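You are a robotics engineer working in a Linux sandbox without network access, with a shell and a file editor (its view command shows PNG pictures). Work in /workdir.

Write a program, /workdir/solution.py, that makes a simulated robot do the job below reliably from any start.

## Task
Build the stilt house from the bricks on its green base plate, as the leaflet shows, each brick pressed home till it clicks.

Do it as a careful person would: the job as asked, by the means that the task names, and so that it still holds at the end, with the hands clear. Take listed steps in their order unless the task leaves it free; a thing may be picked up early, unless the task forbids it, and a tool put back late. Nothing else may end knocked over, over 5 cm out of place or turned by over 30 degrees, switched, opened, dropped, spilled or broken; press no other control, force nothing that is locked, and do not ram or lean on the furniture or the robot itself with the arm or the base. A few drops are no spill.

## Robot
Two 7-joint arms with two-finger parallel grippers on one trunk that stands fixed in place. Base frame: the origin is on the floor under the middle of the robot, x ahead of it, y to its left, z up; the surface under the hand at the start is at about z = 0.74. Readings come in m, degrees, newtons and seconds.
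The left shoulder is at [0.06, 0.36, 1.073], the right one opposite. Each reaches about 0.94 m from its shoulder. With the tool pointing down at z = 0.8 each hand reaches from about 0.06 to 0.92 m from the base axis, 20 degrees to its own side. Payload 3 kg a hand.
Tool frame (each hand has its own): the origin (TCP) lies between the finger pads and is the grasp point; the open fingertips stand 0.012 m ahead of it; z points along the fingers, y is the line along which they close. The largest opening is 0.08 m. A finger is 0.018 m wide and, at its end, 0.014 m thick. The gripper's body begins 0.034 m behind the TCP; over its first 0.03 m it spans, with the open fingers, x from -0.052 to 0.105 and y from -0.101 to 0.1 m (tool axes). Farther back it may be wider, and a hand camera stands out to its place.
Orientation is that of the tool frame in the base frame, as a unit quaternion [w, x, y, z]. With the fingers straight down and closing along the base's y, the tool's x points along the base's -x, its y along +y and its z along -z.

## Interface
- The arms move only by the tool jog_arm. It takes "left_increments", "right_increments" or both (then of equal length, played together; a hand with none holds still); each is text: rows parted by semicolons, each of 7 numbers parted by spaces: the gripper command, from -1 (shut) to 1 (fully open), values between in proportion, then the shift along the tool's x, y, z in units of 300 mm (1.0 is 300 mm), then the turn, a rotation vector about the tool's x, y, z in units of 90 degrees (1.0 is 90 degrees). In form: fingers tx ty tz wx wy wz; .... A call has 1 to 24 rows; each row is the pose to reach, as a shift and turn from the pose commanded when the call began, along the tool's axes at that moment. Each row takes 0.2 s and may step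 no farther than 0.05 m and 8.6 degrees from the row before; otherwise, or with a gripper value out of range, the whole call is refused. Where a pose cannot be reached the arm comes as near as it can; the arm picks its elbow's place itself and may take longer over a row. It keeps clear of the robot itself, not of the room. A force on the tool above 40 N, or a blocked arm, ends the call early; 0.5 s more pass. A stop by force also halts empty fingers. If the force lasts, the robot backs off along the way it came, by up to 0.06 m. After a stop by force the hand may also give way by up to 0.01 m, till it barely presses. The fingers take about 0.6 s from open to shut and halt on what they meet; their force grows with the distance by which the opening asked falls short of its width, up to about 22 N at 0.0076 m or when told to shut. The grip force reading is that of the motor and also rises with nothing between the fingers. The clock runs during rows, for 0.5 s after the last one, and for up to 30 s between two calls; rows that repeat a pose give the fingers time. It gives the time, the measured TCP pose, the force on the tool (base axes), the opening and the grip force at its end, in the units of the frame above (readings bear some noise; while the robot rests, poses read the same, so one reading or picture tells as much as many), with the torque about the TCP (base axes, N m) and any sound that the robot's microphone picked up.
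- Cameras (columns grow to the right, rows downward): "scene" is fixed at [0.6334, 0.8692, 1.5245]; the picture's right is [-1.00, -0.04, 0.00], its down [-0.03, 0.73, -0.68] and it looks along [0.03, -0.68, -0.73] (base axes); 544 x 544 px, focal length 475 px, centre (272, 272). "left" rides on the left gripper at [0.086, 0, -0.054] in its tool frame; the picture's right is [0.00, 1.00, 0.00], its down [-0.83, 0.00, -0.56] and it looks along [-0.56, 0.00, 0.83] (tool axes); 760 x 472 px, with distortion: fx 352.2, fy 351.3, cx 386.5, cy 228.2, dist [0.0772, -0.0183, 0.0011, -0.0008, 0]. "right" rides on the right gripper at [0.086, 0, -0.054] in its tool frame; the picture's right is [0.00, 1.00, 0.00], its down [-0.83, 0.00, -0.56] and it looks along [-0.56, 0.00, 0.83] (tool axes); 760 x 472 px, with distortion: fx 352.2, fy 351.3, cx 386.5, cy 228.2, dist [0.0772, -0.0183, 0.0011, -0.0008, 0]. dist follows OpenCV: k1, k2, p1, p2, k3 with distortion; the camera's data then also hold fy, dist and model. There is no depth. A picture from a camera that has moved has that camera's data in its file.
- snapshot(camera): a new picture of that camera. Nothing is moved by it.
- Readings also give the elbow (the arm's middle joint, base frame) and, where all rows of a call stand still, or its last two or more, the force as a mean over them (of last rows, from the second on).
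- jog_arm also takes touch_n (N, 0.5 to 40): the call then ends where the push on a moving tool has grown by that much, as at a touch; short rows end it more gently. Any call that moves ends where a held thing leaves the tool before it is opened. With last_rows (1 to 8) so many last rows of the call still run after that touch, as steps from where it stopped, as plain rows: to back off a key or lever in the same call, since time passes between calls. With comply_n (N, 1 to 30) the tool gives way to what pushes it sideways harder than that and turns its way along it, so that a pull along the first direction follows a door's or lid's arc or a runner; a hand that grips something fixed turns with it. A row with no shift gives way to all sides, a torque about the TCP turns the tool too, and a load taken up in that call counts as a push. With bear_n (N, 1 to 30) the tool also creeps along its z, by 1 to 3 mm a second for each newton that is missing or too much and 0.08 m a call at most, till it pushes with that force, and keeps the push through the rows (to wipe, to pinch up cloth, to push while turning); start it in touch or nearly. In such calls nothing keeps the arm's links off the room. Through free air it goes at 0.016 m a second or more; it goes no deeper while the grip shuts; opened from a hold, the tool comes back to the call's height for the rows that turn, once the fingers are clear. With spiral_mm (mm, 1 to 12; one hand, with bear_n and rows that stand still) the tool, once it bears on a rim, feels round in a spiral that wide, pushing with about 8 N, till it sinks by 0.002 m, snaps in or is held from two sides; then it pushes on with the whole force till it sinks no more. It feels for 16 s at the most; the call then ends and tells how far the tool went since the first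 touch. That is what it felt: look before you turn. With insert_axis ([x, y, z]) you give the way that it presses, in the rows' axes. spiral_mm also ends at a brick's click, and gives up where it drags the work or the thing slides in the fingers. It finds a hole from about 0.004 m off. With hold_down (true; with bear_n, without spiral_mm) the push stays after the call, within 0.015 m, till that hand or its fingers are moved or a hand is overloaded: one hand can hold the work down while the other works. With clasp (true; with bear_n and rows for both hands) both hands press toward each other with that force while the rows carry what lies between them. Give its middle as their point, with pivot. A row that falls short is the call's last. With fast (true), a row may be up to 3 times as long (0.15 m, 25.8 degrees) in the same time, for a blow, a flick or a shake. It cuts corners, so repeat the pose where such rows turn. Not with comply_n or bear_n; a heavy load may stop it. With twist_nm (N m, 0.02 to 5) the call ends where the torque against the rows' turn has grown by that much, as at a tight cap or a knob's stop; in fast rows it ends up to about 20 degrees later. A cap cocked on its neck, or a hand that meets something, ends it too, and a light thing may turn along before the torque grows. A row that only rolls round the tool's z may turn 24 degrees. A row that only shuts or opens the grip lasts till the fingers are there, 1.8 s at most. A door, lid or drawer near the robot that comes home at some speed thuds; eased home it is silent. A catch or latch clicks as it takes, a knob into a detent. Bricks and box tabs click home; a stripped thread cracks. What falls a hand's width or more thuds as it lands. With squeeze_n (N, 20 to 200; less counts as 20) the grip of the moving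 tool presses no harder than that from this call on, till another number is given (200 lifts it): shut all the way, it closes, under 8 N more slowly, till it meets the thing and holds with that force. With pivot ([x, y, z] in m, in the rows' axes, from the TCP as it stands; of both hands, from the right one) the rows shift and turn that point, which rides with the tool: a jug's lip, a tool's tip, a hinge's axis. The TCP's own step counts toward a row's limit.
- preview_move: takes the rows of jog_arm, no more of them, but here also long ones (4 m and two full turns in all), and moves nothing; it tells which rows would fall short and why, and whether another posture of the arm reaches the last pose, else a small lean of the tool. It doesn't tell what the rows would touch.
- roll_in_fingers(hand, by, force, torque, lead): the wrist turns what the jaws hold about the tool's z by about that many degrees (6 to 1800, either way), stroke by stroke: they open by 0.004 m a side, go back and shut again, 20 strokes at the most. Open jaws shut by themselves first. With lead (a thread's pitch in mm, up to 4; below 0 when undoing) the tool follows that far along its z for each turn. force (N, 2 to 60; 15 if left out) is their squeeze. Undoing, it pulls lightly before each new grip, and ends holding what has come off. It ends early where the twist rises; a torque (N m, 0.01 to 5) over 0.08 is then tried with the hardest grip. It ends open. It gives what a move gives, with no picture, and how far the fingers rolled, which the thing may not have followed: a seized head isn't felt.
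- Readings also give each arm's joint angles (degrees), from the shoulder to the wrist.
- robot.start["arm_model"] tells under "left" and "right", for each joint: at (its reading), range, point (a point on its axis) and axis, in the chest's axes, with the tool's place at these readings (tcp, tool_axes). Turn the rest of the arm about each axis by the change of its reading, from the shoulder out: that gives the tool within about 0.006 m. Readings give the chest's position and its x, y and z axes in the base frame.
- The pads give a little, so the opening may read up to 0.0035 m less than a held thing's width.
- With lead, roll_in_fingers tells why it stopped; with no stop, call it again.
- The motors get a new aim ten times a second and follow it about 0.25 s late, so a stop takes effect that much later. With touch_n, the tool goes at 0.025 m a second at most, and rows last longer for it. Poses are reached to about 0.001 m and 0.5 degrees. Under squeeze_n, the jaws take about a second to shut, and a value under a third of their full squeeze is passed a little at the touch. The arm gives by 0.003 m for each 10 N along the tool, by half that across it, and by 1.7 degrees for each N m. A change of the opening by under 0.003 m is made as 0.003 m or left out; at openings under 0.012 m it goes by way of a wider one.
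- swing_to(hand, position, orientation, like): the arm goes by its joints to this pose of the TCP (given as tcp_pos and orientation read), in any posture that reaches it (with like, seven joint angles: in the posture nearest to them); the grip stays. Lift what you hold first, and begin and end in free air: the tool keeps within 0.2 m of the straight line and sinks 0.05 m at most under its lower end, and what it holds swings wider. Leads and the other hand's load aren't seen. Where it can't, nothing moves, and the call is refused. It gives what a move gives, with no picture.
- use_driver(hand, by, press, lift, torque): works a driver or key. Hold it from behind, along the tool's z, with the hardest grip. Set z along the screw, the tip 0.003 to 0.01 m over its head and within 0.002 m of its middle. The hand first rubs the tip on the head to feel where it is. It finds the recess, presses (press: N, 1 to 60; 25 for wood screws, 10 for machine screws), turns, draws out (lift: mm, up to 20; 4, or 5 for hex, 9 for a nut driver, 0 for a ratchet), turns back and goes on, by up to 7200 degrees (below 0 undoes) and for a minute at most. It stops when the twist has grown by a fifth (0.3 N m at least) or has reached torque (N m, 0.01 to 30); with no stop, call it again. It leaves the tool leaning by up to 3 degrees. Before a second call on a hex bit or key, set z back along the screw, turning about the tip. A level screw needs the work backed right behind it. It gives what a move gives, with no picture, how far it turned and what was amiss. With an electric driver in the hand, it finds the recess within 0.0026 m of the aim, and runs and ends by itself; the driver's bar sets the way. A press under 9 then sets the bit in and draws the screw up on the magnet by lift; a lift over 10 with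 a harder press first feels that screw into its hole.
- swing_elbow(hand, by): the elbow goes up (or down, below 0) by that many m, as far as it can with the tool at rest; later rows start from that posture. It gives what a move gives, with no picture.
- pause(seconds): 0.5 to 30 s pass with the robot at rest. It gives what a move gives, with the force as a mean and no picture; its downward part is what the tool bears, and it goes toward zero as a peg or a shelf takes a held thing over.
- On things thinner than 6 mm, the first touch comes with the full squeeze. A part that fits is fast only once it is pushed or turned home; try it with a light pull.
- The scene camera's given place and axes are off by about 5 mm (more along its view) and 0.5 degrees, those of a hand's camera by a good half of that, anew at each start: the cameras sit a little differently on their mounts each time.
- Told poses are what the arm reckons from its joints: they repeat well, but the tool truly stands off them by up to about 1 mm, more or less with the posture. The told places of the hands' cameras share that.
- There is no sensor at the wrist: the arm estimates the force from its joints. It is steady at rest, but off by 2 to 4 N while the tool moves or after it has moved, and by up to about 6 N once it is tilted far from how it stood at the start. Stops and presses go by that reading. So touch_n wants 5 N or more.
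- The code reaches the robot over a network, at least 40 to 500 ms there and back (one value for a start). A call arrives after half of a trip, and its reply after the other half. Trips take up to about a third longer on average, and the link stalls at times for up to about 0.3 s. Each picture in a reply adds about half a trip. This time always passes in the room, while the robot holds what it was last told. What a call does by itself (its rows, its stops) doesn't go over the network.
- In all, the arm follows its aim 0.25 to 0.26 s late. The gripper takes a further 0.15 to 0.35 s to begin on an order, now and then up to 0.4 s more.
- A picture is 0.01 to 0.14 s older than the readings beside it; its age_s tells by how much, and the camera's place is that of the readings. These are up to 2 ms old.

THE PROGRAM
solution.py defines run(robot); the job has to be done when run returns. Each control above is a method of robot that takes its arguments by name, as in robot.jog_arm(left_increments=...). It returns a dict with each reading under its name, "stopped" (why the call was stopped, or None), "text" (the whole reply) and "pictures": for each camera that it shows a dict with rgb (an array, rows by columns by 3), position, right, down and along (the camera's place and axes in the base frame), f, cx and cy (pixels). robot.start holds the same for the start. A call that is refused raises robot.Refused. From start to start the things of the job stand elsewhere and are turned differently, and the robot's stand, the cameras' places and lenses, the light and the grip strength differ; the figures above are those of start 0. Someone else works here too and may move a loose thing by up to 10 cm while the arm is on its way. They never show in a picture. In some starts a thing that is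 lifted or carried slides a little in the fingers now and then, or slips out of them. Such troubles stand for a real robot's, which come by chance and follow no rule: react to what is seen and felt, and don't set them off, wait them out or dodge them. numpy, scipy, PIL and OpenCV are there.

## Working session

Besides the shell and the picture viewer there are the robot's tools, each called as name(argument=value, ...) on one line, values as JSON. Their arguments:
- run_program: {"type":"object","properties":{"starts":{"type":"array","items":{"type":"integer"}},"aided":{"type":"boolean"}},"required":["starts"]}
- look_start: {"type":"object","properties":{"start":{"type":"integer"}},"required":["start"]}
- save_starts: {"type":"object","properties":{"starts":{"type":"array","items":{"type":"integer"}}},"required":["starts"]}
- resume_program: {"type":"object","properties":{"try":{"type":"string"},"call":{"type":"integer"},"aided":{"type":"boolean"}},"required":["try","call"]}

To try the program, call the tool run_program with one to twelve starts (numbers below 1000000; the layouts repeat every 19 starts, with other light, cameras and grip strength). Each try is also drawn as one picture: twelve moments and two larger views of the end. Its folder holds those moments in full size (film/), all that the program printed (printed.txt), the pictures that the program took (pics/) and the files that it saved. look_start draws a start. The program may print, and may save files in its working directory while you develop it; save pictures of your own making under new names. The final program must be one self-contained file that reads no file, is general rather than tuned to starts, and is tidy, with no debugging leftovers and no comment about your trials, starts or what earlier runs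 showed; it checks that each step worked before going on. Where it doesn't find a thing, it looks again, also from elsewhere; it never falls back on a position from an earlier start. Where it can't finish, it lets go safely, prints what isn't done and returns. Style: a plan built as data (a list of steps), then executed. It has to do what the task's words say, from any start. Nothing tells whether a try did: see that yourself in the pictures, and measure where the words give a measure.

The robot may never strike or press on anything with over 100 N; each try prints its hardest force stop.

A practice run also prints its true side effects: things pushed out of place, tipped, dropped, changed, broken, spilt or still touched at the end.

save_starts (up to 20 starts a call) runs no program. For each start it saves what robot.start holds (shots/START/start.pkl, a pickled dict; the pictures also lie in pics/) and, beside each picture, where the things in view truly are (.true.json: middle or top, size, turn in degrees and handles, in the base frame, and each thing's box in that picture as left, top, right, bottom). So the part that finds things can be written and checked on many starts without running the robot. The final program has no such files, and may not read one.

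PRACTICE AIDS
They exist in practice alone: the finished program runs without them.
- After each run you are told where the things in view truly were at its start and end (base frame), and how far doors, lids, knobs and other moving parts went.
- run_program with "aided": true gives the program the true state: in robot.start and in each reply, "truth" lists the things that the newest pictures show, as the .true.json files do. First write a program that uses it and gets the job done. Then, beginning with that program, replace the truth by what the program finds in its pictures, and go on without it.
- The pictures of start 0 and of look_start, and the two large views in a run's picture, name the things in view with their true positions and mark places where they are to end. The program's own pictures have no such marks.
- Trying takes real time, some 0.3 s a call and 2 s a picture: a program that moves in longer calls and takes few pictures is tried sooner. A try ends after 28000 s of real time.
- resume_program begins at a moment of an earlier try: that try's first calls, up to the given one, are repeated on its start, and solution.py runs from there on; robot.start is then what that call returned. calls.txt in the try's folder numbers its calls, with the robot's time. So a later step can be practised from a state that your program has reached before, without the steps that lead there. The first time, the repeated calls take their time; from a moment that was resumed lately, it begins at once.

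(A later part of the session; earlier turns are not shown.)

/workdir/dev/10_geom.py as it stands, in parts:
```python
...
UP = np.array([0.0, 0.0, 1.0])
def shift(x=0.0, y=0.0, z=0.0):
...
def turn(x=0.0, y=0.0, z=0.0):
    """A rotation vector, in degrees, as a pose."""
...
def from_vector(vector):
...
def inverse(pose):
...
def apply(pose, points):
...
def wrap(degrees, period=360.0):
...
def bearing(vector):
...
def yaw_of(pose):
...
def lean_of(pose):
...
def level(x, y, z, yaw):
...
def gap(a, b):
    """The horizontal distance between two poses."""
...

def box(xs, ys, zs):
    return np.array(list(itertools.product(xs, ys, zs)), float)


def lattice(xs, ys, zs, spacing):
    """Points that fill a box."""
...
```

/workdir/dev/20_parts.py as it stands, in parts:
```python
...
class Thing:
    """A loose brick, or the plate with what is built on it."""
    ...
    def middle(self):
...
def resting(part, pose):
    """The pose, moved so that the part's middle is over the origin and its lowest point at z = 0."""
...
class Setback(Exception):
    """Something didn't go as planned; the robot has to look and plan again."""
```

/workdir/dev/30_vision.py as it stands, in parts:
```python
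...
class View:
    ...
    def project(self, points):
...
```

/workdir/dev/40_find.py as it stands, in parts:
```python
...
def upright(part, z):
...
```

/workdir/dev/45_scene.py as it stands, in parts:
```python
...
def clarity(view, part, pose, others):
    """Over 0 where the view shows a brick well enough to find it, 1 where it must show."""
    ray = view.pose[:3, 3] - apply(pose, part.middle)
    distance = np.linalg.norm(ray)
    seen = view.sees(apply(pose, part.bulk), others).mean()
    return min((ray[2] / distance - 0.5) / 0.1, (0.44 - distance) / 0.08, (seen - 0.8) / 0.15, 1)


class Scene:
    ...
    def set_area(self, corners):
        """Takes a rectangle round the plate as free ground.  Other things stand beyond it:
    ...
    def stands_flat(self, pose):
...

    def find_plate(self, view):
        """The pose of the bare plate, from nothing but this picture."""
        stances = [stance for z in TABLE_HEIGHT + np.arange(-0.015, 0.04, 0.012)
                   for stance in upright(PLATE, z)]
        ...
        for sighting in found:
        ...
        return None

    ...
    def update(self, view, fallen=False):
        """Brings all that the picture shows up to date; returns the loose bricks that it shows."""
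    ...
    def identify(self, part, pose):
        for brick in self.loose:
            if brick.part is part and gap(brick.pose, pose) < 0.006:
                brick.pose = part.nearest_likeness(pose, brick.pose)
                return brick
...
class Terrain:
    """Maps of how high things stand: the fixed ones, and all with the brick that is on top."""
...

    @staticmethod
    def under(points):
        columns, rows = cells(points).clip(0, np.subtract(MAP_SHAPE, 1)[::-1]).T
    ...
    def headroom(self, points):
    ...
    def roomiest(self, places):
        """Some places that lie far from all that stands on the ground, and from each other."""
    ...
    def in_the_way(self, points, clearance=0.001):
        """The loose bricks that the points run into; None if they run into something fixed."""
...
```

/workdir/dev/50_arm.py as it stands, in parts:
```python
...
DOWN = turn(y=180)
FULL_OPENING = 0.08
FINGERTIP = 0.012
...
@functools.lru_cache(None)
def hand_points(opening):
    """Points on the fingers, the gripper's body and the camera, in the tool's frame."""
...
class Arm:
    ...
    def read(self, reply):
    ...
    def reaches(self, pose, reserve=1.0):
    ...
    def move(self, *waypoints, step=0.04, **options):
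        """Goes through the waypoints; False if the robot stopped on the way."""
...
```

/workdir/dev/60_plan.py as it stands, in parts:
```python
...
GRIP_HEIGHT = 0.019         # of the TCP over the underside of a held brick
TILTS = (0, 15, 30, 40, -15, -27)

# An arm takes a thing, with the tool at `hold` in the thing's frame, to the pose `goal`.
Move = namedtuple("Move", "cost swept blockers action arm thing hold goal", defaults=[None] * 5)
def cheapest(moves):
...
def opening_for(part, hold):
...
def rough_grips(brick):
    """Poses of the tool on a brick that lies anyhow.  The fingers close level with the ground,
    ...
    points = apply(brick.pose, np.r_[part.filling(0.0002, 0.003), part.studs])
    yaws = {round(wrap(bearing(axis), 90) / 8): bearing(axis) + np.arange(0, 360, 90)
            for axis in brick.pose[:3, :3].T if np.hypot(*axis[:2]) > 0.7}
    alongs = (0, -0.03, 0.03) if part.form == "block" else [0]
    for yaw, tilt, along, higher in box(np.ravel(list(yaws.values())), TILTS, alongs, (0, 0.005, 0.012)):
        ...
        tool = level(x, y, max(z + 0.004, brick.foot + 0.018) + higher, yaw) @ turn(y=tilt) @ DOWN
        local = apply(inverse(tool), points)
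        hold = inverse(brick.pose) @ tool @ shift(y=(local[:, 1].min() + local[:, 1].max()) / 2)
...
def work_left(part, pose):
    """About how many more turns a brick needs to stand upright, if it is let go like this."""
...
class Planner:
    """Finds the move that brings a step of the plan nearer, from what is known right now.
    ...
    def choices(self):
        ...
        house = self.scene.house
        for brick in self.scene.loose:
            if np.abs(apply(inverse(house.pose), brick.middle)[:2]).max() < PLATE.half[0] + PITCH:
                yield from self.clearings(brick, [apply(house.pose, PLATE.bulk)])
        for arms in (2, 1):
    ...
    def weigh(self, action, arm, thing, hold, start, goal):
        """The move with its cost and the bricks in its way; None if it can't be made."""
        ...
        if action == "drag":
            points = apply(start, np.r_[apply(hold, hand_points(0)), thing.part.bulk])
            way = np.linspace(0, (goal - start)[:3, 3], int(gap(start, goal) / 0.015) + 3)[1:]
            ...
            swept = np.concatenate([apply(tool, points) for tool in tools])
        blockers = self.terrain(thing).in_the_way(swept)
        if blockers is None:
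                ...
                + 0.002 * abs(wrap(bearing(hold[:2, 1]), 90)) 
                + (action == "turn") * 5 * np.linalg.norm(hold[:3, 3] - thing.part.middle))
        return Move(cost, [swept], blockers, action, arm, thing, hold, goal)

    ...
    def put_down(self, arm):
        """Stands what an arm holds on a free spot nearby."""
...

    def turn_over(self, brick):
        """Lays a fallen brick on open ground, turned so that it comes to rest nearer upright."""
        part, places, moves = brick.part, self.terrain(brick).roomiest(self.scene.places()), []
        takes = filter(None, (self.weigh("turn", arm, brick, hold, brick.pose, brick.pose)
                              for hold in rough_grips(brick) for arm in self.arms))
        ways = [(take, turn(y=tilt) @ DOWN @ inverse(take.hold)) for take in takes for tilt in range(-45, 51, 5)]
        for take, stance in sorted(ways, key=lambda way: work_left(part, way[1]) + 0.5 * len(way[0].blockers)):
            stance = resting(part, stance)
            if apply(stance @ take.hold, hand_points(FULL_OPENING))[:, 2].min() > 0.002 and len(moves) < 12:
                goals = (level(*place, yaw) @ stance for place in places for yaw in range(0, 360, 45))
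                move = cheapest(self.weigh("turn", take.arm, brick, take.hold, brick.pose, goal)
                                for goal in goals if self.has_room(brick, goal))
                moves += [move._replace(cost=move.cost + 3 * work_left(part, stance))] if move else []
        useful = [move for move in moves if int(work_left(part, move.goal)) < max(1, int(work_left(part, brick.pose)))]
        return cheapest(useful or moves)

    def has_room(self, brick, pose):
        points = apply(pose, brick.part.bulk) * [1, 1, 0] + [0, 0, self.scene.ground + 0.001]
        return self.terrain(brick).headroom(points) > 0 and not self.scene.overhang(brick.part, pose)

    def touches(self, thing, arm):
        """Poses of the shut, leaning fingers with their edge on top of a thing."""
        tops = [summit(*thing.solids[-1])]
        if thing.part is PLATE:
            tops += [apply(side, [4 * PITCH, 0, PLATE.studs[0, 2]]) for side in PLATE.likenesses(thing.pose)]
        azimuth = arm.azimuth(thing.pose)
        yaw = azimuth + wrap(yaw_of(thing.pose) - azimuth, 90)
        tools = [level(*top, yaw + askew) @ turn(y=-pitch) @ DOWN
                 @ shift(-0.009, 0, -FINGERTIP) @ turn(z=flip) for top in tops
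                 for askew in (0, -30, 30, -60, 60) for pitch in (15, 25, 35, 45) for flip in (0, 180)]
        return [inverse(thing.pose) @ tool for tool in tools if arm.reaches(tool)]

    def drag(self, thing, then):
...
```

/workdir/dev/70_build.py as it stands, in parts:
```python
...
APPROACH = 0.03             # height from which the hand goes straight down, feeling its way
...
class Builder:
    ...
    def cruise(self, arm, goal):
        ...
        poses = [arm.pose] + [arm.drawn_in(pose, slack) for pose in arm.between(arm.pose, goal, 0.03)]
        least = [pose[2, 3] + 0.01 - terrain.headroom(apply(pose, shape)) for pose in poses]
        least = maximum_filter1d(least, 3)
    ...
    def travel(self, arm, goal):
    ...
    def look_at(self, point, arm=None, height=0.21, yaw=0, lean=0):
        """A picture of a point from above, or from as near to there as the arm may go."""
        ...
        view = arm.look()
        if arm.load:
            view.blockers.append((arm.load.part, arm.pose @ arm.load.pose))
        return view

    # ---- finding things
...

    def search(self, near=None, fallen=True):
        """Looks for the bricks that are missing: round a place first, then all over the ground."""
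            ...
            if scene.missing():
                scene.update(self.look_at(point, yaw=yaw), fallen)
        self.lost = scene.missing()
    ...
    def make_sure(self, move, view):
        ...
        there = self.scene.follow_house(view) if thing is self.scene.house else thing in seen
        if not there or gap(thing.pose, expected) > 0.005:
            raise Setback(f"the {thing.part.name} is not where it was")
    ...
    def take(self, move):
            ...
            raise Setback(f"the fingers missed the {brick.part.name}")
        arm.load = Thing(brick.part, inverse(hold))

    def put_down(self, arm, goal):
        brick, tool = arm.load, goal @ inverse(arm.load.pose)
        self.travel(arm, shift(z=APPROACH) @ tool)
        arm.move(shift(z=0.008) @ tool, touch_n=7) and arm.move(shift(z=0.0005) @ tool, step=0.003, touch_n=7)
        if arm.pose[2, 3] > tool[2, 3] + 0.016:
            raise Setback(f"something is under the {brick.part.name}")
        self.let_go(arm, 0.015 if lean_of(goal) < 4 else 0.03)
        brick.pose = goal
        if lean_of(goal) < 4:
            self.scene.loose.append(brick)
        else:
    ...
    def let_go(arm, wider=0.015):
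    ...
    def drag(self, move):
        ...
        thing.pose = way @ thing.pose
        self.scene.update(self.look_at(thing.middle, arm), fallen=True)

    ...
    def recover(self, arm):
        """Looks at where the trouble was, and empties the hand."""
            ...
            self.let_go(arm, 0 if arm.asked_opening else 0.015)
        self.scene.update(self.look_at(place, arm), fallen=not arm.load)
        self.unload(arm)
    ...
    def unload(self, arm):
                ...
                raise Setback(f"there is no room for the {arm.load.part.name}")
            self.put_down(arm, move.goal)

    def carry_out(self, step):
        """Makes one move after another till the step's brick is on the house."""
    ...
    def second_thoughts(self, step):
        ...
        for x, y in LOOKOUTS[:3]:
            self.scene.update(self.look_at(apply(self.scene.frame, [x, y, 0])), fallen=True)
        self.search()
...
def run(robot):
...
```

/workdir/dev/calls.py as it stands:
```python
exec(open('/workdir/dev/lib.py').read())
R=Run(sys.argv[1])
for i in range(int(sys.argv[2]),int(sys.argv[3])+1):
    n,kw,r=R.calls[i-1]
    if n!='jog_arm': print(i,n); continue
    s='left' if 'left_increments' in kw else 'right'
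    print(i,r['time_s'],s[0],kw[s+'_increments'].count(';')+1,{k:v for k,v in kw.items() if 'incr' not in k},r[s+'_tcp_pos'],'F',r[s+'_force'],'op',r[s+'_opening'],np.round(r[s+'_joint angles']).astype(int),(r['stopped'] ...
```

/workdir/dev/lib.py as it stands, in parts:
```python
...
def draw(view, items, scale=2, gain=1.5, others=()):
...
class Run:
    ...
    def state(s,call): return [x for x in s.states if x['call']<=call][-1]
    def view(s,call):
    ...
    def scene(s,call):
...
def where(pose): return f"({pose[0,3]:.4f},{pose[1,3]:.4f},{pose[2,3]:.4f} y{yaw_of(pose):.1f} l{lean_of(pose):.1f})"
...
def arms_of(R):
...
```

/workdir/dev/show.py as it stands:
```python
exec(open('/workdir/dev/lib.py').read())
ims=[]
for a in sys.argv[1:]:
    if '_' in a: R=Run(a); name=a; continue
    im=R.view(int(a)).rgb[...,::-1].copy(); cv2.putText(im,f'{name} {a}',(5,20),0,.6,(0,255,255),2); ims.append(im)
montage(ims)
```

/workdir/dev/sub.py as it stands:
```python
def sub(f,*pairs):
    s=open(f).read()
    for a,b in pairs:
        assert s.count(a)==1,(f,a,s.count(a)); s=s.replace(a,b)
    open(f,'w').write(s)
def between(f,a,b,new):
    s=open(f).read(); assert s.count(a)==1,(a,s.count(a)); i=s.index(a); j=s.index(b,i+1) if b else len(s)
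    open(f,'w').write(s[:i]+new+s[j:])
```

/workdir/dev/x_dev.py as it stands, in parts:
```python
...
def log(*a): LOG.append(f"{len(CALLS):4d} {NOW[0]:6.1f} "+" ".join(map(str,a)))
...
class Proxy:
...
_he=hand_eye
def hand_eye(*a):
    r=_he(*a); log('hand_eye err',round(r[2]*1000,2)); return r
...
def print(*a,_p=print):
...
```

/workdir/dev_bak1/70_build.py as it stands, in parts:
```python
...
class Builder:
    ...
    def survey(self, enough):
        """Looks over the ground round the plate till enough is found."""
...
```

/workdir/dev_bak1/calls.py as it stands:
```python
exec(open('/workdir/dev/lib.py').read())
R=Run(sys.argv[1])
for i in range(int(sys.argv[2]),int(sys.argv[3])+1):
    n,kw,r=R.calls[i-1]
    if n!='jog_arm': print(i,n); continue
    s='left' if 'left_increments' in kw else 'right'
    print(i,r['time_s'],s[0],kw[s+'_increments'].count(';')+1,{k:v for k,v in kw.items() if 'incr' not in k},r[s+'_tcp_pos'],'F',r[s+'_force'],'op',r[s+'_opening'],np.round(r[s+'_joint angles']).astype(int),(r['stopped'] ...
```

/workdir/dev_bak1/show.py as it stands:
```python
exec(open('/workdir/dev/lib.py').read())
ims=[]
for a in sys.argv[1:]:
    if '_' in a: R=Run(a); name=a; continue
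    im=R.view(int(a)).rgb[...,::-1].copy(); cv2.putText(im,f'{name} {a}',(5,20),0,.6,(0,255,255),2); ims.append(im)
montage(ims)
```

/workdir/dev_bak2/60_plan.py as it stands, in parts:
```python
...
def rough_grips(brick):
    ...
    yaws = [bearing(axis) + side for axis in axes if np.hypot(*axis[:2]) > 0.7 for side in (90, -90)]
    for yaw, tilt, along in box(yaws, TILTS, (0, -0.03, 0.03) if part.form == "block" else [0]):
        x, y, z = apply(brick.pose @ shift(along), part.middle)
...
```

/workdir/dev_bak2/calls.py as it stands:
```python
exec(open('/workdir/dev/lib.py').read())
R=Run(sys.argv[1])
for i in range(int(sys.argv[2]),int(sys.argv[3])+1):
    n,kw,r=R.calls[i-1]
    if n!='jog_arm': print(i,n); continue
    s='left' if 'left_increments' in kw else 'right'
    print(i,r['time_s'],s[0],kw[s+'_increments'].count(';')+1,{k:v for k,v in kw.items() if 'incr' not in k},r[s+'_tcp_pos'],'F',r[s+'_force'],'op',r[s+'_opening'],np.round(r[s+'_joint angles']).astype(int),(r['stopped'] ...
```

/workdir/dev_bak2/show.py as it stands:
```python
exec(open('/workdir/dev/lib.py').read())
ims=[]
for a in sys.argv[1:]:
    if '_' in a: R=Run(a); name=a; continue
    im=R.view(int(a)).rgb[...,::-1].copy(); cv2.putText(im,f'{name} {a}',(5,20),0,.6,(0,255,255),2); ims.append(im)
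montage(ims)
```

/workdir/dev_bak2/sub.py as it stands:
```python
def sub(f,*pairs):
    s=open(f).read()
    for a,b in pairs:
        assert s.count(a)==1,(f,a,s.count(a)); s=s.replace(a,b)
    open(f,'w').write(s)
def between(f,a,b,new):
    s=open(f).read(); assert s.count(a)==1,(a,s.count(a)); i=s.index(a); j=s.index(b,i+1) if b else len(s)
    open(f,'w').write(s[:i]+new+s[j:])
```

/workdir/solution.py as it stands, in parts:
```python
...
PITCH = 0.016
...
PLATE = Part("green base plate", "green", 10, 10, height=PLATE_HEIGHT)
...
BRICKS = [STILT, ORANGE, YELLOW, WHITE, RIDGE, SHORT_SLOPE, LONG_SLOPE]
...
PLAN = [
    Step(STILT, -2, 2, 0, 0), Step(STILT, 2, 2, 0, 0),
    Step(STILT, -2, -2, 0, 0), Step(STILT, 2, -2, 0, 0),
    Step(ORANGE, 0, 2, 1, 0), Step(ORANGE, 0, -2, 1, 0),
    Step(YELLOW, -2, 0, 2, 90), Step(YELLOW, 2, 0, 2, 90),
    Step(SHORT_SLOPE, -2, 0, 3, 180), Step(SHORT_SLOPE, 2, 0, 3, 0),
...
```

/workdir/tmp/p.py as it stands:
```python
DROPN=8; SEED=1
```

```bash
cd /workdir && cat > tmp/e.py <<'E'
import sys; sys.path.insert(0,'dev')
from sub import *
sub('dev/10_geom.py',("""def box(xs, ys, zs):
    return np.array(list(itertools.product(xs, ys, zs)), float)""","""def box(*axes):
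    return np.array(list(itertools.product(*axes)), float)"""))
E
python3 tmp/e.py; OMP_NUM_THREADS=1 python3 tmp/t21.py
```

```text
013_start17 436 [('(0.7354,0.2710,0.8116 y174.6 l82.9)', 101)] 1s ('relay', 'left', 'red two-by-two sloped brick', '(0.7936,0.0524,0.7558 y98.4 l0.1)', '(0.7657,0.0652,0.7566 y102.9 l0.0)', 15, np.float64(0.046))
013_start17 483 [('(0.7432,0.2698,0.8077 y176.7 l85.8)', 144)] 0s None
013_start11 489 [('(0.7461,0.1099,0.8208 y178.8 l86.0)', 144)] 0s ('turn', 'left', 'red two-by-two sloped brick', '(0.7461,0.1099,0.8208 y178.8 l86.0)', '(0.7341,-0.1619,0.7654 y42.9 l14.0)', 27, np.float64(0.059))
013_start15 887 [('(0.8224,0.1113,0.8367 y80.7 l4.3)', 48)] 0s ('relay', 'left', 'red two-by-three sloped brick', '(0.8224,0.1113,0.8367 y80.7 l4.3)', '(0.8145,0.2701,0.7507 y91.3 l0.0)', 23, np.float64(0.046))
013_start14 489 [('(0.6456,-0.0304,0.7468 y0.3 l12.0)', 60)] 1s ('drag', 'right', 'yellow two-by-six brick', '(0.6456,-0.0304,0.7468 y0.3 l12.0)', '(0.6681,-0.0304,0.7468 y0.3 l12.0)', 15, np.float64(0.049))
013_start14 399 [('(0.6617,-0.0116,0.7574 y86.3 l38.6)', 77)] 0s ('turn', 'left', 'orange two-by-six brick', '(0.6617,-0.0116,0.7574 y86.3 l38.6)', '(0.8031,0.1400,0.7526 y85.1 l37.5)', 0, np.float64(0.059))
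013_start17 252 [('(0.7696,0.3498,0.7781 y113.9 l43.1)', 54)] 0s ('turn', 'left', 'orange two-by-six brick', '(0.7696,0.3498,0.7781 y113.9 l43.1)', '(0.7469,0.4251,0.7674 y135.1 l43.1)', 0, np.float64(0.051))
```

```bash
cd /workdir && cat > tmp/e.py <<'E'
import sys; sys.path.insert(0,'dev')
from sub import *
between('dev/60_plan.py',"    alongs = (0, -0.03","        local = apply(inverse(tool), points)",'''    asides = (0, -0.03, 0.03) if part.form == "block" else (0, -0.004, 0.004)
    x, y, z = brick.middle
    for yaw, tilt, aside, higher in box(np.ravel(list(yaws.values())), TILTS, asides, (0, 0.005, 0.012)):
        tool = level(x, y, max(z + 0.004, brick.foot + 0.018) + higher, yaw) @ shift(aside) @ turn(y=tilt) @ DOWN
''')
sub('dev/60_plan.py',("""        ways = [(take, turn(y=tilt) @ DOWN @ inverse(take.hold)) for take in takes for tilt in range(-45, 51, 5)]
""","""        takes = sorted(takes, key=lambda move: (len(move.blockers), move.cost - 0.004 * lean_of(brick.pose @ move.hold @ DOWN)))[:60]
        ways = [(take, turn(roll, tilt) @ DOWN @ inverse(take.hold))
                for take in takes for roll, tilt in box((0, -15, 15), range(-45, 51, 5))]
"""),
("blockers = self.terrain(thing).in_the_way(swept)","blockers = self.terrain(thing, 0.002 if action == \"turn\" else 0.004).in_the_way(swept)"))
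E
python3 tmp/e.py; OMP_NUM_THREADS=1 python3 tmp/t21.py
```

```text
013_start17 436 [('(0.7354,0.2710,0.8116 y174.6 l82.9)', 297)] 1s ('relay', 'left', 'red two-by-two sloped brick', '(0.7936,0.0524,0.7558 y98.4 l0.1)', '(0.7657,0.0652,0.7566 y102.9 l0.0)', 15, np.float64(0.046))
013_start17 483 [('(0.7432,0.2698,0.8077 y176.7 l85.8)', 432)] 0s None
013_start11 489 [('(0.7461,0.1099,0.8208 y178.8 l86.0)', 432)] 0s ('turn', 'left', 'red two-by-two sloped brick', '(0.7461,0.1099,0.8208 y178.8 l86.0)', '(0.7341,-0.1619,0.7654 y42.9 l14.0)', 27, np.float64(0.059))
013_start15 887 [('(0.8224,0.1113,0.8367 y80.7 l4.3)', 146)] 0s ('relay', 'left', 'red two-by-three sloped brick', '(0.8224,0.1113,0.8367 y80.7 l4.3)', '(0.8145,0.2701,0.7507 y91.3 l0.0)', 23, np.float64(0.046))
013_start14 489 [('(0.6456,-0.0304,0.7468 y0.3 l12.0)', 60)] 1s ('drag', 'right', 'yellow two-by-six brick', '(0.6456,-0.0304,0.7468 y0.3 l12.0)', '(0.6681,-0.0304,0.7468 y0.3 l12.0)', 15, np.float64(0.049))
013_start14 399 [('(0.6617,-0.0116,0.7574 y86.3 l38.6)', 63)] 0s ('turn', 'right', 'orange two-by-six brick', '(0.6617,-0.0116,0.7574 y86.3 l38.6)', '(0.8300,-0.1208,0.7481 y85.6 l22.6)', 0, np.float64(0.059))
013_start17 252 [('(0.7696,0.3498,0.7781 y113.9 l43.1)', 54)] 0s ('turn', 'left', 'orange two-by-six brick', '(0.7696,0.3498,0.7781 y113.9 l43.1)', '(0.7484,0.4265,0.7641 y135.1 l28.1)', 0, np.float64(0.051))
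```

```bash
cd /workdir && cat > tmp/a.py <<'E'
exec(open('/workdir/dev/lib.py').read())
R=Run('013_start17'); c=436; v=R.view(c); S=R.scene(c); S.update(v,True); A=arms_of(R); b=[b for b in S.loose if not S.stands_flat(b.pose)][0]
P=Planner(S,A,PLAN[len(S.house.parts)-1]); T=P.terrain(b,.002); print(where(S.house.pose),b.middle,b.pose[:3,:3])
rs=[]
for h in rough_grips(b):
    tool=b.pose@h; pts=apply(tool,hand_points(opening_for(b.part,h)))
    rs.append((round(T.headroom(pts)*1000,1),round(yaw_of(tool)),round(lean_of(tool@DOWN)),tool[2,3].round(3),opening_for(b.part,h),[a.reaches(tool) for a in A]))
for r in sorted(rs)[::-1][:6]: print(r)
print(P.turn_over(b))
im=draw(v,[(b.parts,b.pose)]); p=(v.project(b.middle[None])[0]*2).astype(int); cv2.imwrite('tmp/m.png',im[max(0,p[1]-200):p[1]+200,p[0]-250:p[0]+250])
E
OMP_NUM_THREADS=1 python3 tmp/a.py
```

```text
(0.7400,0.2774,0.7562 y-76.7 l0.2) [0.736 0.28  0.813] [[-0.828 -0.56   0.011]
 [ 0.079 -0.096  0.992]
 [-0.555  0.823  0.124]]
(np.float64(-6.8), 89, 40, np.float64(0.829), np.float64(0.058), [np.True_, np.False_])
(np.float64(-7.0), -91, 40, np.float64(0.829), np.float64(0.058), [np.True_, np.False_])
(np.float64(-7.6), 89, 30, np.float64(0.829), np.float64(0.058), [np.True_, np.False_])
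(np.float64(-7.7), -91, 30, np.float64(0.829), np.float64(0.058), [np.True_, np.False_])
(np.float64(-7.8), 179, 0, np.float64(0.829), np.float64(0.041), [np.True_, np.False_])
(np.float64(-7.8), 179, 0, np.float64(0.829), np.float64(0.041), [np.True_, np.False_])
None
```

View /workdir/tmp/m.png

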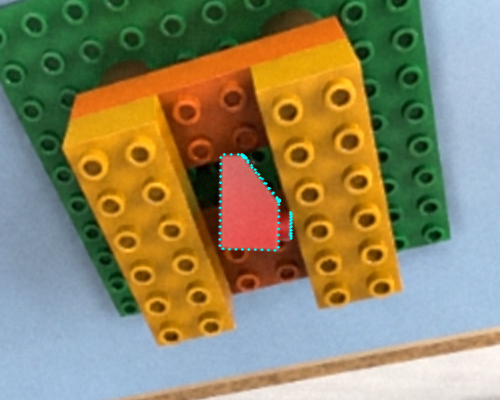

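```bash
cd /workdir && cat > tmp/e.py <<'E'
import sys; sys.path.insert(0,'dev')
from sub import *
between('dev/60_plan.py',"    yaws = {round(wrap(","    asides = ",'''    yaws = bearing(min(brick.pose[:3, ::-1].T[1:], key=lambda axis: abs(axis[2]))) + np.arange(0, 360, 10)
''')
sub('dev/60_plan.py',("box(np.ravel(list(yaws.values())), TILTS","box(yaws, TILTS"),
("min(brick.pose[:3, ::-1].T[1:], key","min(brick.pose[:3, :3].T, key"),
("\n                + (action == \"turn\") * 5 * np.linalg.norm(hold[:3, 3] - thing.part.middle))",")"))
between('dev/60_plan.py',"    def turn_over(","    def has_room(",'''    def turn_over(self, brick):
        """Lays a fallen brick on open ground, turned so that it comes to rest nearer upright."""
        def awkwardness(move):
            return (len(move.blockers) + 10 * opening_for(part, move.hold)
                    + 10 * np.linalg.norm(move.hold[:3, 3] - part.middle))

        part, places, moves = brick.part, self.terrain(brick).roomiest(self.scene.places()), []
        takes = filter(None, (self.weigh("turn", arm, brick, hold, brick.pose, brick.pose)
                              for hold in rough_grips(brick) for arm in self.arms))
        takes = {(take.arm, *(3 * take.hold[:3, 1:3]).round().ravel()): take
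                 for take in sorted(takes, key=awkwardness, reverse=True)}.values()
        ways = [(take, turn(roll, tilt) @ DOWN @ inverse(take.hold))
                for take in takes for roll, tilt in box((0, -15, 15), range(-45, 51, 5))]
        for take, stance in sorted(ways, key=lambda way: work_left(part, way[1]) + awkwardness(way[0])):
            stance = resting(part, stance)
            if apply(stance @ take.hold, hand_points(FULL_OPENING))[:, 2].min() > 0.002:
                goals = (level(*place, yaw) @ stance for place in places for yaw in range(0, 360, 45))
                move = cheapest(self.weigh("turn", take.arm, brick, take.hold, brick.pose, goal)
                                for goal in goals if self.has_room(brick, goal))
                if move:
                    burden = work_left(part, stance) + awkwardness(take)
                    moves.append(move._replace(cost=move.cost + 3 * burden))
            if len(moves) == 12:
                break
        enough = max(1, int(work_left(part, brick.pose)))
        return cheapest([move for move in moves if work_left(part, move.goal) < enough] or moves)

''')
E
python3 tmp/e.py; sed -i 's/ )$/)/' dev/60_plan.py; OMP_NUM_THREADS=1 python3 tmp/t21.py
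```

```text
013_start17 436 [('(0.7354,0.2710,0.8116 y174.6 l82.9)', 988)] 1s ('turn', 'left', 'red two-by-two sloped brick', '(0.7354,0.2710,0.8116 y174.6 l82.9)', '(0.6748,0.0871,0.7611 y98.6 l16.1)', 40, np.float64(0.061))
013_start17 483 [('(0.7432,0.2698,0.8077 y176.7 l85.8)', 1182)] 1s ('turn', 'left', 'red two-by-two sloped brick', '(0.7432,0.2698,0.8077 y176.7 l85.8)', '(0.6709,0.0997,0.7644 y89.6 l22.9)', 15, np.float64(0.062))
013_start11 489 [('(0.7461,0.1099,0.8208 y178.8 l86.0)', 1184)] 1s ('turn', 'left', 'red two-by-two sloped brick', '(0.7461,0.1099,0.8208 y178.8 l86.0)', '(0.7341,-0.1619,0.7654 y42.9 l14.0)', 27, np.float64(0.059))
013_start15 887 [('(0.8224,0.1113,0.8367 y80.7 l4.3)', 738)] 1s ('relay', 'left', 'red two-by-three sloped brick', '(0.8224,0.1113,0.8367 y80.7 l4.3)', '(0.8145,0.2701,0.7507 y91.3 l0.0)', 23, np.float64(0.046))
013_start14 489 [('(0.6456,-0.0304,0.7468 y0.3 l12.0)', 115)] 2s ('drag', 'right', 'yellow two-by-six brick', '(0.6456,-0.0304,0.7468 y0.3 l12.0)', '(0.6681,-0.0304,0.7468 y0.3 l12.0)', 15, np.float64(0.049))
013_start14 399 [('(0.6617,-0.0116,0.7574 y86.3 l38.6)', 124)] 1s ('turn', 'right', 'orange two-by-six brick', '(0.6617,-0.0116,0.7574 y86.3 l38.6)', '(0.8298,-0.1226,0.7570 y87.0 l26.2)', 15, np.float64(0.051))
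013_start17 252 [('(0.7696,0.3498,0.7781 y113.9 l43.1)', 131)] 1s ('turn', 'left', 'orange two-by-six brick', '(0.7696,0.3498,0.7781 y113.9 l43.1)', '(0.7489,0.4260,0.7682 y134.3 l28.5)', 0, np.float64(0.051))
```

```bash
cd /workdir && python3 dev/calls.py 013_start14 560 563; python3 dev/calls.py 013_start14 571 574; cat runs/013_start14/printed.txt | tail -3; python3 dev/show.py 013_start14 559 566; grep -h "limit\|blocked" runs/01*/log.txt | grep '!' | cut -c1-260
```

```text
560 1310.6 r 9 {} [0.7584, -0.0565, 0.7845] F [-1.2, -0.5, -0.6] op 0.0 [17 53  7 91 -4 12 -7] 
561 1312.9 r 8 {'touch_n': 6} [0.7597, -0.0557, 0.7774] F [-1.7, -1.2, -0.6] op 0.0 [17 54  7 90 -4 11 -8] stopped in row 8 (right hand): the force on the tool changed by as muc
562 1316.3 r 23 {'bear_n': 7} [0.7916, -0.0246, 0.777] F [0.0, -0.8, -1.0] op 0.0096 [20 61  6 76 -4 18 -6] stopped in row 14 (right hand): the force on the tool passed its limit
563 1317.4 r 1 {} [0.7919, -0.0242, 0.8077] F [-1.1, -1.3, -1.5] op 0.0 [20 58  6 78 -4 20 -6] 
571 1345.7 r 14 {} [0.7951, -0.0296, 0.7863] F [-0.6, -3.4, -0.2] op 0.0 [  19   61    5   76  -57   18 -111] 
572 1348.0 r 9 {'touch_n': 6} [0.7957, -0.0308, 0.7771] F [-0.8, -1.2, 0.1] op 0.0 [  19   62    5   75  -57   17 -111] stopped in row 8 (right hand): the force on the tool changed by as muc
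573 1351.5 r 14 {'bear_n': 7} [0.8339, 0.006, 0.7769] F [-1.9, -3.3, 1.0] op 0.0 [  20   74   10   54  -51   26 -122] 
574 1352.7 r 1 {} [0.8343, 0.0056, 0.8044] F [0.4, -2.0, -0.5] op 0.0 [  19   70   11   58  -50   27 -122] 
 589 1409.8 END cpu 341 built 7 17 ['Not done: brown two-by-six brick at (0, 0) in storey 5.']
 408  649.5    ! stopped in row 3 (left hand): the force on the tool passed its limit at 40 N (the readings are from after the stop) ['heard: click'] [0.794, 0.1245, 0.8405] [0.0, 0.0, 2.1] 0.0308
  92  196.0    ! stopped in row 12 (left hand): the force on the tool passed its limit at 45 N (the readings are from after the stop) [] [0.6703, 0.0883, 0.808] [-0.5, 1.2, 0.6] 0.0281
 562 1316.3    ! stopped in row 14 (right hand): the force on the tool passed its limit at 49 N (the readings are from after the stop) [] [0.7916, -0.0246, 0.777] [0.0, -0.8, -1.0] 0.0096
```

View /workdir/tmp/m.png

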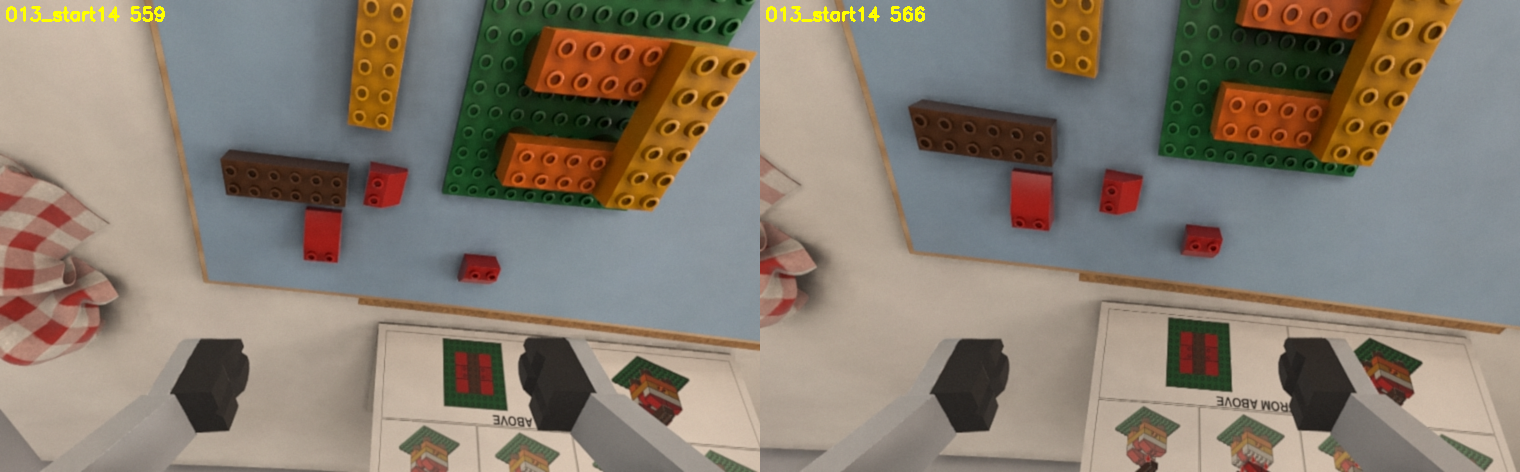

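```bash
cd /workdir && cat > tmp/a.py <<'E'
exec(open('/workdir/dev/lib.py').read())
R=Run('013_start14'); S=R.scene(559); A=arms_of(R)[1]
b=min(S.loose,key=lambda b:np.linalg.norm(b.middle[:2]-[.756,-.048])); T=Terrain(S,0,b)
for c in (561,562):
    A.read(R.calls[c-1][2]); pts=apply(A.pose,hand_points(0)); h=pts[:,2]-T.heights[T.under(pts)]; i=np.argsort(h)[:2]
    print(c,h[i],hand_points(0)[i],pts[i],[(t['name'][:9],t['centre'],t['yaw']) for t in R.calls[c-1][2]['truth'] if 'plate' in t['name'] or 'brown two' in t['name'] or 'leaf' in t['name']])
    body=hand_points(0)[:,2]<-.03; T2=Terrain(S,.01,b); h=(pts[:,2]-T2.heights[T2.under(pts)])[body]; print(h.min(),hand_points(0)[body][h.argmin()])
print(R.calls[561][2]['text'][-700:])
E
OMP_NUM_THREADS=1 python3 tmp/a.py
```

```text
561 [0.022 0.023] [[ 0.01  -0.022 -0.014]
 [-0.009  0.102 -0.034]] [[ 0.758 -0.082  0.786]
 [ 0.701  0.028  0.812]] [('green bas', [0.667, 0.071, 0.746], -84.0)]
0.01696318480829173 [ 0.005  0.102 -0.034]
562 [0.004 0.01 ] [[ 0.034  0.102 -0.034]
 [ 0.02   0.102 -0.034]] [[0.7   0.039 0.793]
 [0.711 0.046 0.799]] [('green bas', [0.667, 0.071, 0.746], -84.0)]
0.004303322351398742 [ 0.034  0.102 -0.034]
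0.171, 0.401, 1.378]
right_tcp_pos: [0.7916, -0.0246, 0.777]
right_orientation: [0.208, -0.263, 0.94, 0.057]
right_force: [0.0, -0.8, -1.0]
right_wrist_torque: [0.1, 0.05, 0.14]
right_opening: 0.0096
right_finger_force: 1.5
right_joint angles: [19.7, 61.4, 6.1, 76.0, -3.9, 18.2, -6.4]
right_elbow: [0.3551, -0.2451, 1.1531]
right joints allow a turn about the tool's z of: [150.0, -230.0]
chest position: [0.0001, 0.0002, 1.0729]
chest axes: [[1.0, 0.0, -0.0001], [0.0, 1.0, 0.0], [0.0001, 0.0, 1.0]]
stops so far: 1, the hardest at 49 N
stopped in row 14 (right hand): the force on the tool passed its limit at 49 N (the readings are from after the stop); the commanded pose is now the measured one
```

```bash
cd /workdir && cat > tmp/e.py <<'E'
import sys; sys.path.insert(0,'dev')
from sub import *
between('dev/50_arm.py',"def hand_points(opening):","def hand_eye(",'''def hand_points(opening, spare=0.0):
    """Points on the fingers, the gripper's body and the camera, in the tool's frame; the last
    two with some room to spare under them."""
    finger = np.concatenate([lattice((-0.009, 0.009), (0, 0.015), (-0.004, FINGERTIP), 0.008),
                             lattice((-0.01, 0.01), (0.008, 0.022), (-0.014, -0.014), 0.008),
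                             lattice((-0.011, 0.011), (0.012, 0.028), (-0.024, -0.024), 0.008)])
    finger[:, 1] += opening / 2
    body = np.concatenate([lattice((-0.052, 0.034), (-0.102, 0.102), (-0.034, -0.034), 0.015),
                           lattice((-0.052, 0.05), (-0.102, 0.102), (-0.13, -0.065), 0.035),
                           lattice((0.05, 0.107), (-0.013, 0.013), (-0.065, -0.047), 0.02)])
    return np.concatenate([finger, finger * [1, -1, 1], body + spare * UP])


''')
sub('dev/60_plan.py',("np.r_[apply(hold, hand_points(0)), thing","np.r_[apply(hold, DRAGGING_HAND), thing"),
("TILTS = (0, 15, 30, 40, -15, -27)\n","TILTS = (0, 15, 30, 40, -15, -27)\nDRAGGING_HAND = hand_points(0, spare=0.008)\n"),
("""        return [inverse(thing.pose) @ tool for tool in tools if arm.reaches(tool)]""",
"""        return [inverse(thing.pose) @ tool for tool in tools if arm.reaches(tool)
                and self.terrain(None).in_the_way(apply(tool, DRAGGING_HAND), -0.002) is not None]"""),
("""        for brick in self.scene.loose:
            if np.abs(apply(inverse(house.pose), brick.middle)[:2]).max() < PLATE.half[0] + PITCH:
""","""        for brick in self.scene.loose:
            if self.scene.over_plate(brick.middle):
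"""))
sub('dev/45_scene.py',
("    def find_plate(self, view):","""    def over_plate(self, point):
        return np.abs(apply(inverse(self.house.pose), point)[:2]).max() < PLATE.half[0] + PITCH

    def find_plate(self, view):"""),
("""    return min((ray[2] / distance - 0.5) / 0.1, (0.44 - distance) / 0.08, (seen - 0.8) / 0.15, 1)""",
"""    least = 0.8 if lean_of(pose) < 4 else 0.35
    return min((ray[2] / distance - 0.5) / 0.1, (0.44 - distance) / 0.08,
               (seen - least) / (0.95 - least), 1)"""),
("""            if brick.part is part and gap(brick.pose, pose) < 0.006:""","""            if brick.part is part and gap(brick.pose, pose) < self.doubt(brick.pose):"""),
("    def over_plate(","""    def doubt(self, pose):
        \"\"\"How far a thing may be from where it was seen, without having moved.\"\"\"
        return 0.0055 if self.stands_flat(pose) else 0.014

    def over_plate("""))
sub('dev/70_build.py',
("pose[2, 3] + 0.01 - terrain.headroom","pose[2, 3] + 0.014 - terrain.headroom"),
("    def search(self, near=None, fallen=True):",'''    def survey(self, point, arm=None, height=0.21, yaw=0, fallen=True):
        """Brings what lies round a point up to date.  A brick that seems to have fallen over
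        counts only if it is also seen from another side."""
        scene, known = self.scene, list(self.scene.loose)
        scene.update(self.look_at(point, arm, height, yaw), fallen)
        for brick in [brick for brick in scene.loose if brick not in known]:
            views = (self.look_at(brick.middle, arm, 0.16, other) for other in (-45, 45))
            if not (scene.stands_flat(brick.pose) or any(brick in scene.update(view) for view in views)):
                scene.loose = [other for other in scene.loose if other is not brick]

    def search(self, near=None, fallen=True):'''),
("scene.update(self.look_at(point, yaw=yaw), fallen)","self.survey(point, yaw=yaw, fallen=fallen)"),
("gap(thing.pose, expected) > 0.005:","gap(thing.pose, expected) > self.scene.doubt(expected):"),
("        self.scene.update(self.look_at(thing.middle, arm), fallen=True)","        self.survey(thing.middle, arm)"),
("            self.scene.update(self.look_at(apply(self.scene.frame, [x, y, 0])), fallen=True)","            self.survey(apply(self.scene.frame, [x, y, 0]))"),
("""        arm.load = Thing(brick.part, inverse(hold))
""","""        arm.load = Thing(brick.part, inverse(hold))
        self.rock_loose(arm)

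    def rock_loose(self, arm):
        \"\"\"Rocks a held brick that may be wedged between studs, so that it won't lift the house.\"\"\"
        start, pose = arm.pose, arm.pose @ arm.load.pose
        points = apply(pose, arm.load.part.bulk)
        if (self.scene.over_plate(pose[:3, 3]) and lean_of(pose) < 20
                and Terrain(self.scene, 0).in_the_way(points, clearance=0.014) is None):
            arm.move(*[start @ shift(z=GRIP_HEIGHT - 0.004) @ turn(x=roll) @ shift(z=-GRIP_HEIGHT)
                       for roll in (7, -7, 0)])
"""),
("""        if arm.load:
            arm.move(shift(z=APPROACH) @ arm.pose)
        else:""","""        if arm.load:
            self.rock_loose(arm)
            arm.move(shift(z=APPROACH) @ arm.pose)
        else:"""),
("        self.scene.update(self.look_at(place, arm), fallen=not arm.load)","        self.survey(place, arm, fallen=not arm.load)"),
("            self.put_down(arm, move.goal)\n\n    def carry_out","            self.put_down(arm, move.goal, anyway=True)\n\n    def carry_out"))
between('dev/70_build.py',"    def put_down(self, arm, goal):","    @staticmethod\n    def let_go",'''    def put_down(self, arm, goal, anyway=False):
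        """Lowers the held brick by feel and lets it go; `anyway` also where it touches early."""
        brick, tool = arm.load, goal @ inverse(arm.load.pose)
        self.travel(arm, shift(z=APPROACH) @ tool)
        if arm.move(shift(z=0.008) @ tool, touch_n=7):
            arm.move(shift(z=0.0005) @ tool, step=0.003, touch_n=7)
        early = arm.pose[2, 3] - tool[2, 3]
        if early > 0.012 and not anyway:
            raise Setback(f"something is under the {brick.part.name}")
        self.let_go(arm, 0.015 if lean_of(goal) < 4 else 0.03)
        brick.pose = goal
        if lean_of(goal) < 4 and early < 0.005 and not anyway:
            self.scene.loose.append(brick)
        else:
            arm.move(shift(z=0.1) @ arm.pose)
            self.survey(brick.middle, arm, height=0.17)

''')
E
python3 tmp/e.py
cat > dev/x_resume.py <<'E'
# ---- development: go on from a state of an earlier run
import base64
def resume(self):
    start,st=pickle.loads(zlib.decompress(base64.b64decode(BLOB))); S=self.scene
    K={p.name:p for p in BRICKS+[PLATE]}
    def un(t):
        T=Thing(K[t[0]],t[1]); T.parts=[(K[n],x) for n,x in t[2]]; return T
    S.house=un(st['house']); S.loose=[un(t) for t in st['loose']]; S.ground=st['ground']; S.frame=st['frame']; S.set_area(st['corners'])
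    for a in self.arms: a.correction=st['corr'][a.side]; a.asked_opening=a.opening
    a=self.arms[st['side']=='right']
    if st['load']: a.load=un(st['load']); a.asked_opening=0
    self.recover(a)
Builder.prepare=resume
_co=Builder.carry_out
Builder.carry_out=lambda s,step: PLAN.index(step)<len(s.scene.house.parts)-1 or (PLAN.index(step)<LAST and _co(s,step))
_pi=Proxy.__init__
def pinit(s,robot):
    _pi(s,robot); st=pickle.loads(zlib.decompress(base64.b64decode(BLOB)))[0]; s.start={**robot.start,**st}
Proxy.__init__=pinit
E
cat > dev/mkresume.py <<'E'
# mkresume.py RUN STATECALL MORE : build a solution that recovers from the state at that look
exec(open('/workdir/dev/lib.py').read())
import zlib,base64,subprocess
R=Run(sys.argv[1]); st=dict(R.state(int(sys.argv[2]))); st['corr']={s:[x for x in R.states if x['side']==s][-1]['correction'] for s in ('left','right')}
for l in open(R.dir+'/log.txt'):
    m=re.search(r'calibrated (\w+) \[(.*?)\]',l)
    if m: v=np.array(m[2].split(),float); st['corr'][m[1]]=from_vector(np.r_[v[:3]/1000,v[3:]])
start={k:R.start[k] for k in ('arm_model','left_joint angles','right_joint angles')}
open('tmp/p.py','w').write(f"BLOB={base64.b64encode(zlib.compress(pickle.dumps((start,st))))!r}\nLAST={len(st['house'][2])-1+int(sys.argv[3])}\n")
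subprocess.run('dev/build.sh dev/x_dev.py tmp/p.py dev/x_resume.py',shell=True); print(st['call'],st['load'] and st['load'][0],len(st['loose']))
E
python3 dev/mkresume.py 013_start13 82 1
```

```text
82 brown round brick 15
```

resume_program(try="013_start13", call=81, aided=true)

```text
start 13: the program ran to its end; ended at 226 s after 36 calls; force stops 0; side effects: none; picture: runs/014_start13/film.png
truly, at the start (base frame, m): green base plate middle [0.715, 0.211, 0.751], turned -82.0 degrees; brown round brick middle [0.694, -0.138, 0.757], turned 94.0 degrees; brown round brick middle [0.685, 0.568, 0.757], turned -86.0 degrees; brown round brick middle [0.618, 0.554, 0.757], turned -84.0 degrees; brown round brick middle [0.75, -0.084, 0.757], turned -82.0 degrees; orange two-by-six brick middle [0.766, 0.413, 0.757], turned 98.0 degrees; orange two-by-six brick middle [0.683, -0.037, 0.757], turned -85.0 degrees; yellow two-by-six brick middle [0.75, 0.538, 0.757], turned -82.0 degrees; yellow two-by-six brick middle [0.625, -0.111, 0.757], turned 98.0 degrees; red two-by-two sloped brick middle [0.749, -0.018, 0.757], turned 93.0 degrees; red two-by-two sloped brick middle [0.671, 0.056, 0.757], turned -84.0 degrees; white two-by-six brick middle [0.692, 0.465, 0.757], turned -82.0 degrees; white two-by-six brick middle [0.564, 0.438, 0.757], turned -84.0 degrees; red two-by-three sloped brick middle [0.622, 0.485, 0.757], turned -82.0 degrees; red two-by-three sloped brick middle [0.634, 0.4, 0.757], turned 99.0 degrees; red two-by-three sloped brick middle [0.55, 0.539, 0.757], turned -80.0 degrees
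truly, at the end (base frame, m): green base plate middle [0.719, 0.207, 0.751], turned -85.0 degrees; brown round brick middle [0.694, -0.138, 0.757], turned 94.0 degrees; brown round brick middle [0.748, 0.242, 0.764], turned -85.0 degrees; brown round brick middle [0.754, 0.178, 0.764], turned -175.0 degrees; brown round brick middle [0.75, -0.084, 0.757], turned -82.0 degrees; orange two-by-six brick middle [0.766, 0.413, 0.757], turned 98.0 degrees; orange two-by-six brick middle [0.683, -0.037, 0.757], turned -85.0 degrees; yellow two-by-six brick middle [0.75, 0.538, 0.757], turned -82.0 degrees; yellow two-by-six brick middle [0.625, -0.111, 0.757], turned 98.0 degrees; red two-by-two sloped brick middle [0.749, -0.018, 0.757], turned 93.0 degrees; red two-by-two sloped brick middle [0.671, 0.056, 0.757], turned -84.0 degrees; white two-by-six brick middle [0.692, 0.465, 0.757], turned -82.0 degrees; white two-by-six brick middle [0.564, 0.438, 0.757], turned -84.0 degrees; red two-by-three sloped brick middle [0.622, 0.485, 0.757], turned -82.0 degrees; red two-by-three sloped brick middle [0.634, 0.4, 0.757], turned 99.0 degrees; red two-by-three sloped brick middle [0.55, 0.539, 0.757], turned -80.0 degrees
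  36  226.3 END cpu 10 built 2 15 ['Not done: brown two-by-six brick at (0, 0) in storey 5.']
```

```bash
cd /workdir && grep -v "Not done" runs/014_start13/log.txt | cut -c1-170; python3 dev/calls.py 014_start13 1 3;  python3 dev/mkresume.py 013_start17 436 2
```

```text
   5  170.6   update 2.8s seen 6 loose 15 missing ['brr4'] new [] gone []
   7  180.6    ! stopped in row 1 (left hand): TOUCH [] [0.6106, 0.2185, 0.7773] [-1.0, -1.1, 0.0] 0.0282
  13  191.2   update 4.9s seen 6 loose 16 missing [] new ['brr4(0.6124,0.2174,0.7440 y2.5 l0.0)'] gone []
  13  191.2 MOVE attach left brr4 (0.6124,0.2174,0.7440 y2.5 l0.0) -> (0.7552,0.1775,0.7515 y4.7 l0.1) tilt 0 wrist [62, 64] slack [226, 82]
  16  200.4   update 0.3s seen 1 loose 16 missing [] new [] gone []
  21  207.5   sight brr4 rel [-0.14 -1.53 30.62 -0.44 -0.26 -0.73] tool [ 0.01 -1.76] aside 1.7 dH [ 0.95 -0.03 -0.03] dP [-0.64 -0.89  0.04 -0.03] [0.82, 0.85, 0.84, 0.9
  26  212.5   sight brr4 rel [ 0.08 -0.    3.16  0.17 -0.19  0.22] tool [-0.09 -0.  ] aside 0.13 dH [-0.12 -0.07 -0.11] dP [-0.2   0.1  -0.1   0.17] [0.87, 0.86, 0.87, 0.
  31  218.2   press True 7/-0.3 13/-0.7 13*/-3.1 15/-3.1 3/-3.2 drift [ 0.41  0.04  3.2   0.12 -0.11  0.11]
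  35  221.7   sight brr4 rel [-0.47  0.06  0.15  0.17 -0.2  -0.2 ] tool [0.47 0.07] aside 0.53 dH [ 0.48  0.26 -0.01] dP [0.14 0.03 0.09 0.12] [0.96, 0.97, 0.97, 0.99]
  36  226.3 END cpu 10 built 2
1 165.8 l 4 {} [0.7516, 0.1817, 0.7867] F [0.5, 1.0, -1.6] op 0.0282 [ 17  51  -3  84   4  44 -73] 
2 166.5 l 1 {} [0.7513, 0.1829, 0.8175] F [0.2, 1.7, -0.8] op 0.0282 [ 17  47  -3  86   3  47 -73] 
3 169.6 l 12 {} [0.7038, 0.1895, 0.9551] F [0.2, -0.2, -0.9] op 0.0282 [ 32  28 -20  98  12  56   0] 
436 None 8
```

resume_program(try="013_start17", call=431, aided=true)

```text
start 17: the program ran to its end; ended at 958 s after 85 calls; force stops 0; side effects: none; picture: runs/015_start17/film.png
truly, at the start (base frame, m): green base plate middle [0.737, 0.277, 0.762], turned -77.0 degrees; brown round brick middle [0.748, -0.072, 0.768], turned 100.0 degrees; brown round brick middle [0.676, 0.63, 0.768], turned -80.0 degrees; brown round brick middle [0.61, 0.61, 0.768], turned -79.0 degrees; brown round brick middle [0.799, -0.014, 0.768], turned -77.0 degrees; orange two-by-six brick middle [0.771, 0.483, 0.768], turned 103.0 degrees; orange two-by-six brick middle [0.728, 0.027, 0.768], turned -80.0 degrees; yellow two-by-six brick middle [0.743, 0.606, 0.768], turned -77.0 degrees; yellow two-by-six brick middle [0.677, -0.052, 0.768], turned 103.0 degrees; red two-by-two sloped brick middle [0.792, 0.052, 0.768], turned 98.0 degrees; red two-by-two sloped brick middle [0.708, 0.118, 0.768], turned -79.0 degrees; white two-by-six brick middle [0.692, 0.528, 0.768], turned -77.0 degrees; white two-by-six brick middle [0.567, 0.49, 0.768], turned -79.0 degrees; red two-by-three sloped brick middle [0.621, 0.542, 0.768], turned -77.0 degrees;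 red two-by-three sloped brick middle [0.64, 0.458, 0.768], turned 104.0 degrees; red two-by-three sloped brick middle [0.544, 0.589, 0.768], turned -75.0 degrees
truly, at the end (base frame, m): green base plate middle [0.74, 0.278, 0.762], turned -76.0 degrees; brown round brick middle [0.716, 0.24, 0.775], turned -166.0 degrees; brown round brick middle [0.778, 0.255, 0.775], turned -76.0 degrees; orange two-by-six brick middle [0.709, 0.271, 0.794], turned 104.0 degrees; orange two-by-six brick middle [0.771, 0.286, 0.794], turned -76.0 degrees; yellow two-by-six brick middle [0.732, 0.309, 0.813], turned -166.0 degrees; yellow two-by-six brick middle [0.747, 0.247, 0.813], turned -166.0 degrees; red two-by-two sloped brick middle [0.747, 0.247, 0.832], turned -76.0 degrees; red two-by-two sloped brick middle [0.732, 0.309, 0.832], turned 104.0 degrees; white two-by-six brick middle [0.692, 0.528, 0.768], turned -77.0 degrees; white two-by-six brick middle [0.567, 0.49, 0.768], turned -79.0 degrees; red two-by-three sloped brick middle [0.621, 0.542, 0.768], turned -77.0 degrees; red two-by-three sloped brick middle [0.64, 0.458, 0.768], turned 104.0 degrees; red two-by-three sloped brick middle [0.544, 0.589, 0.768], turned -75.0 degrees; red two-by-three sloped brick middle [0.775, 0.125, 0.768], turned -75.0 degrees; brown two-by-six brick middle [0.595, 0.266, 0.768], turned 103.0 degrees
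  85  958.2 END cpu 23 built 10 7 ['Not done: brown two-by-six brick at (0, 0) in storey 5.']
```

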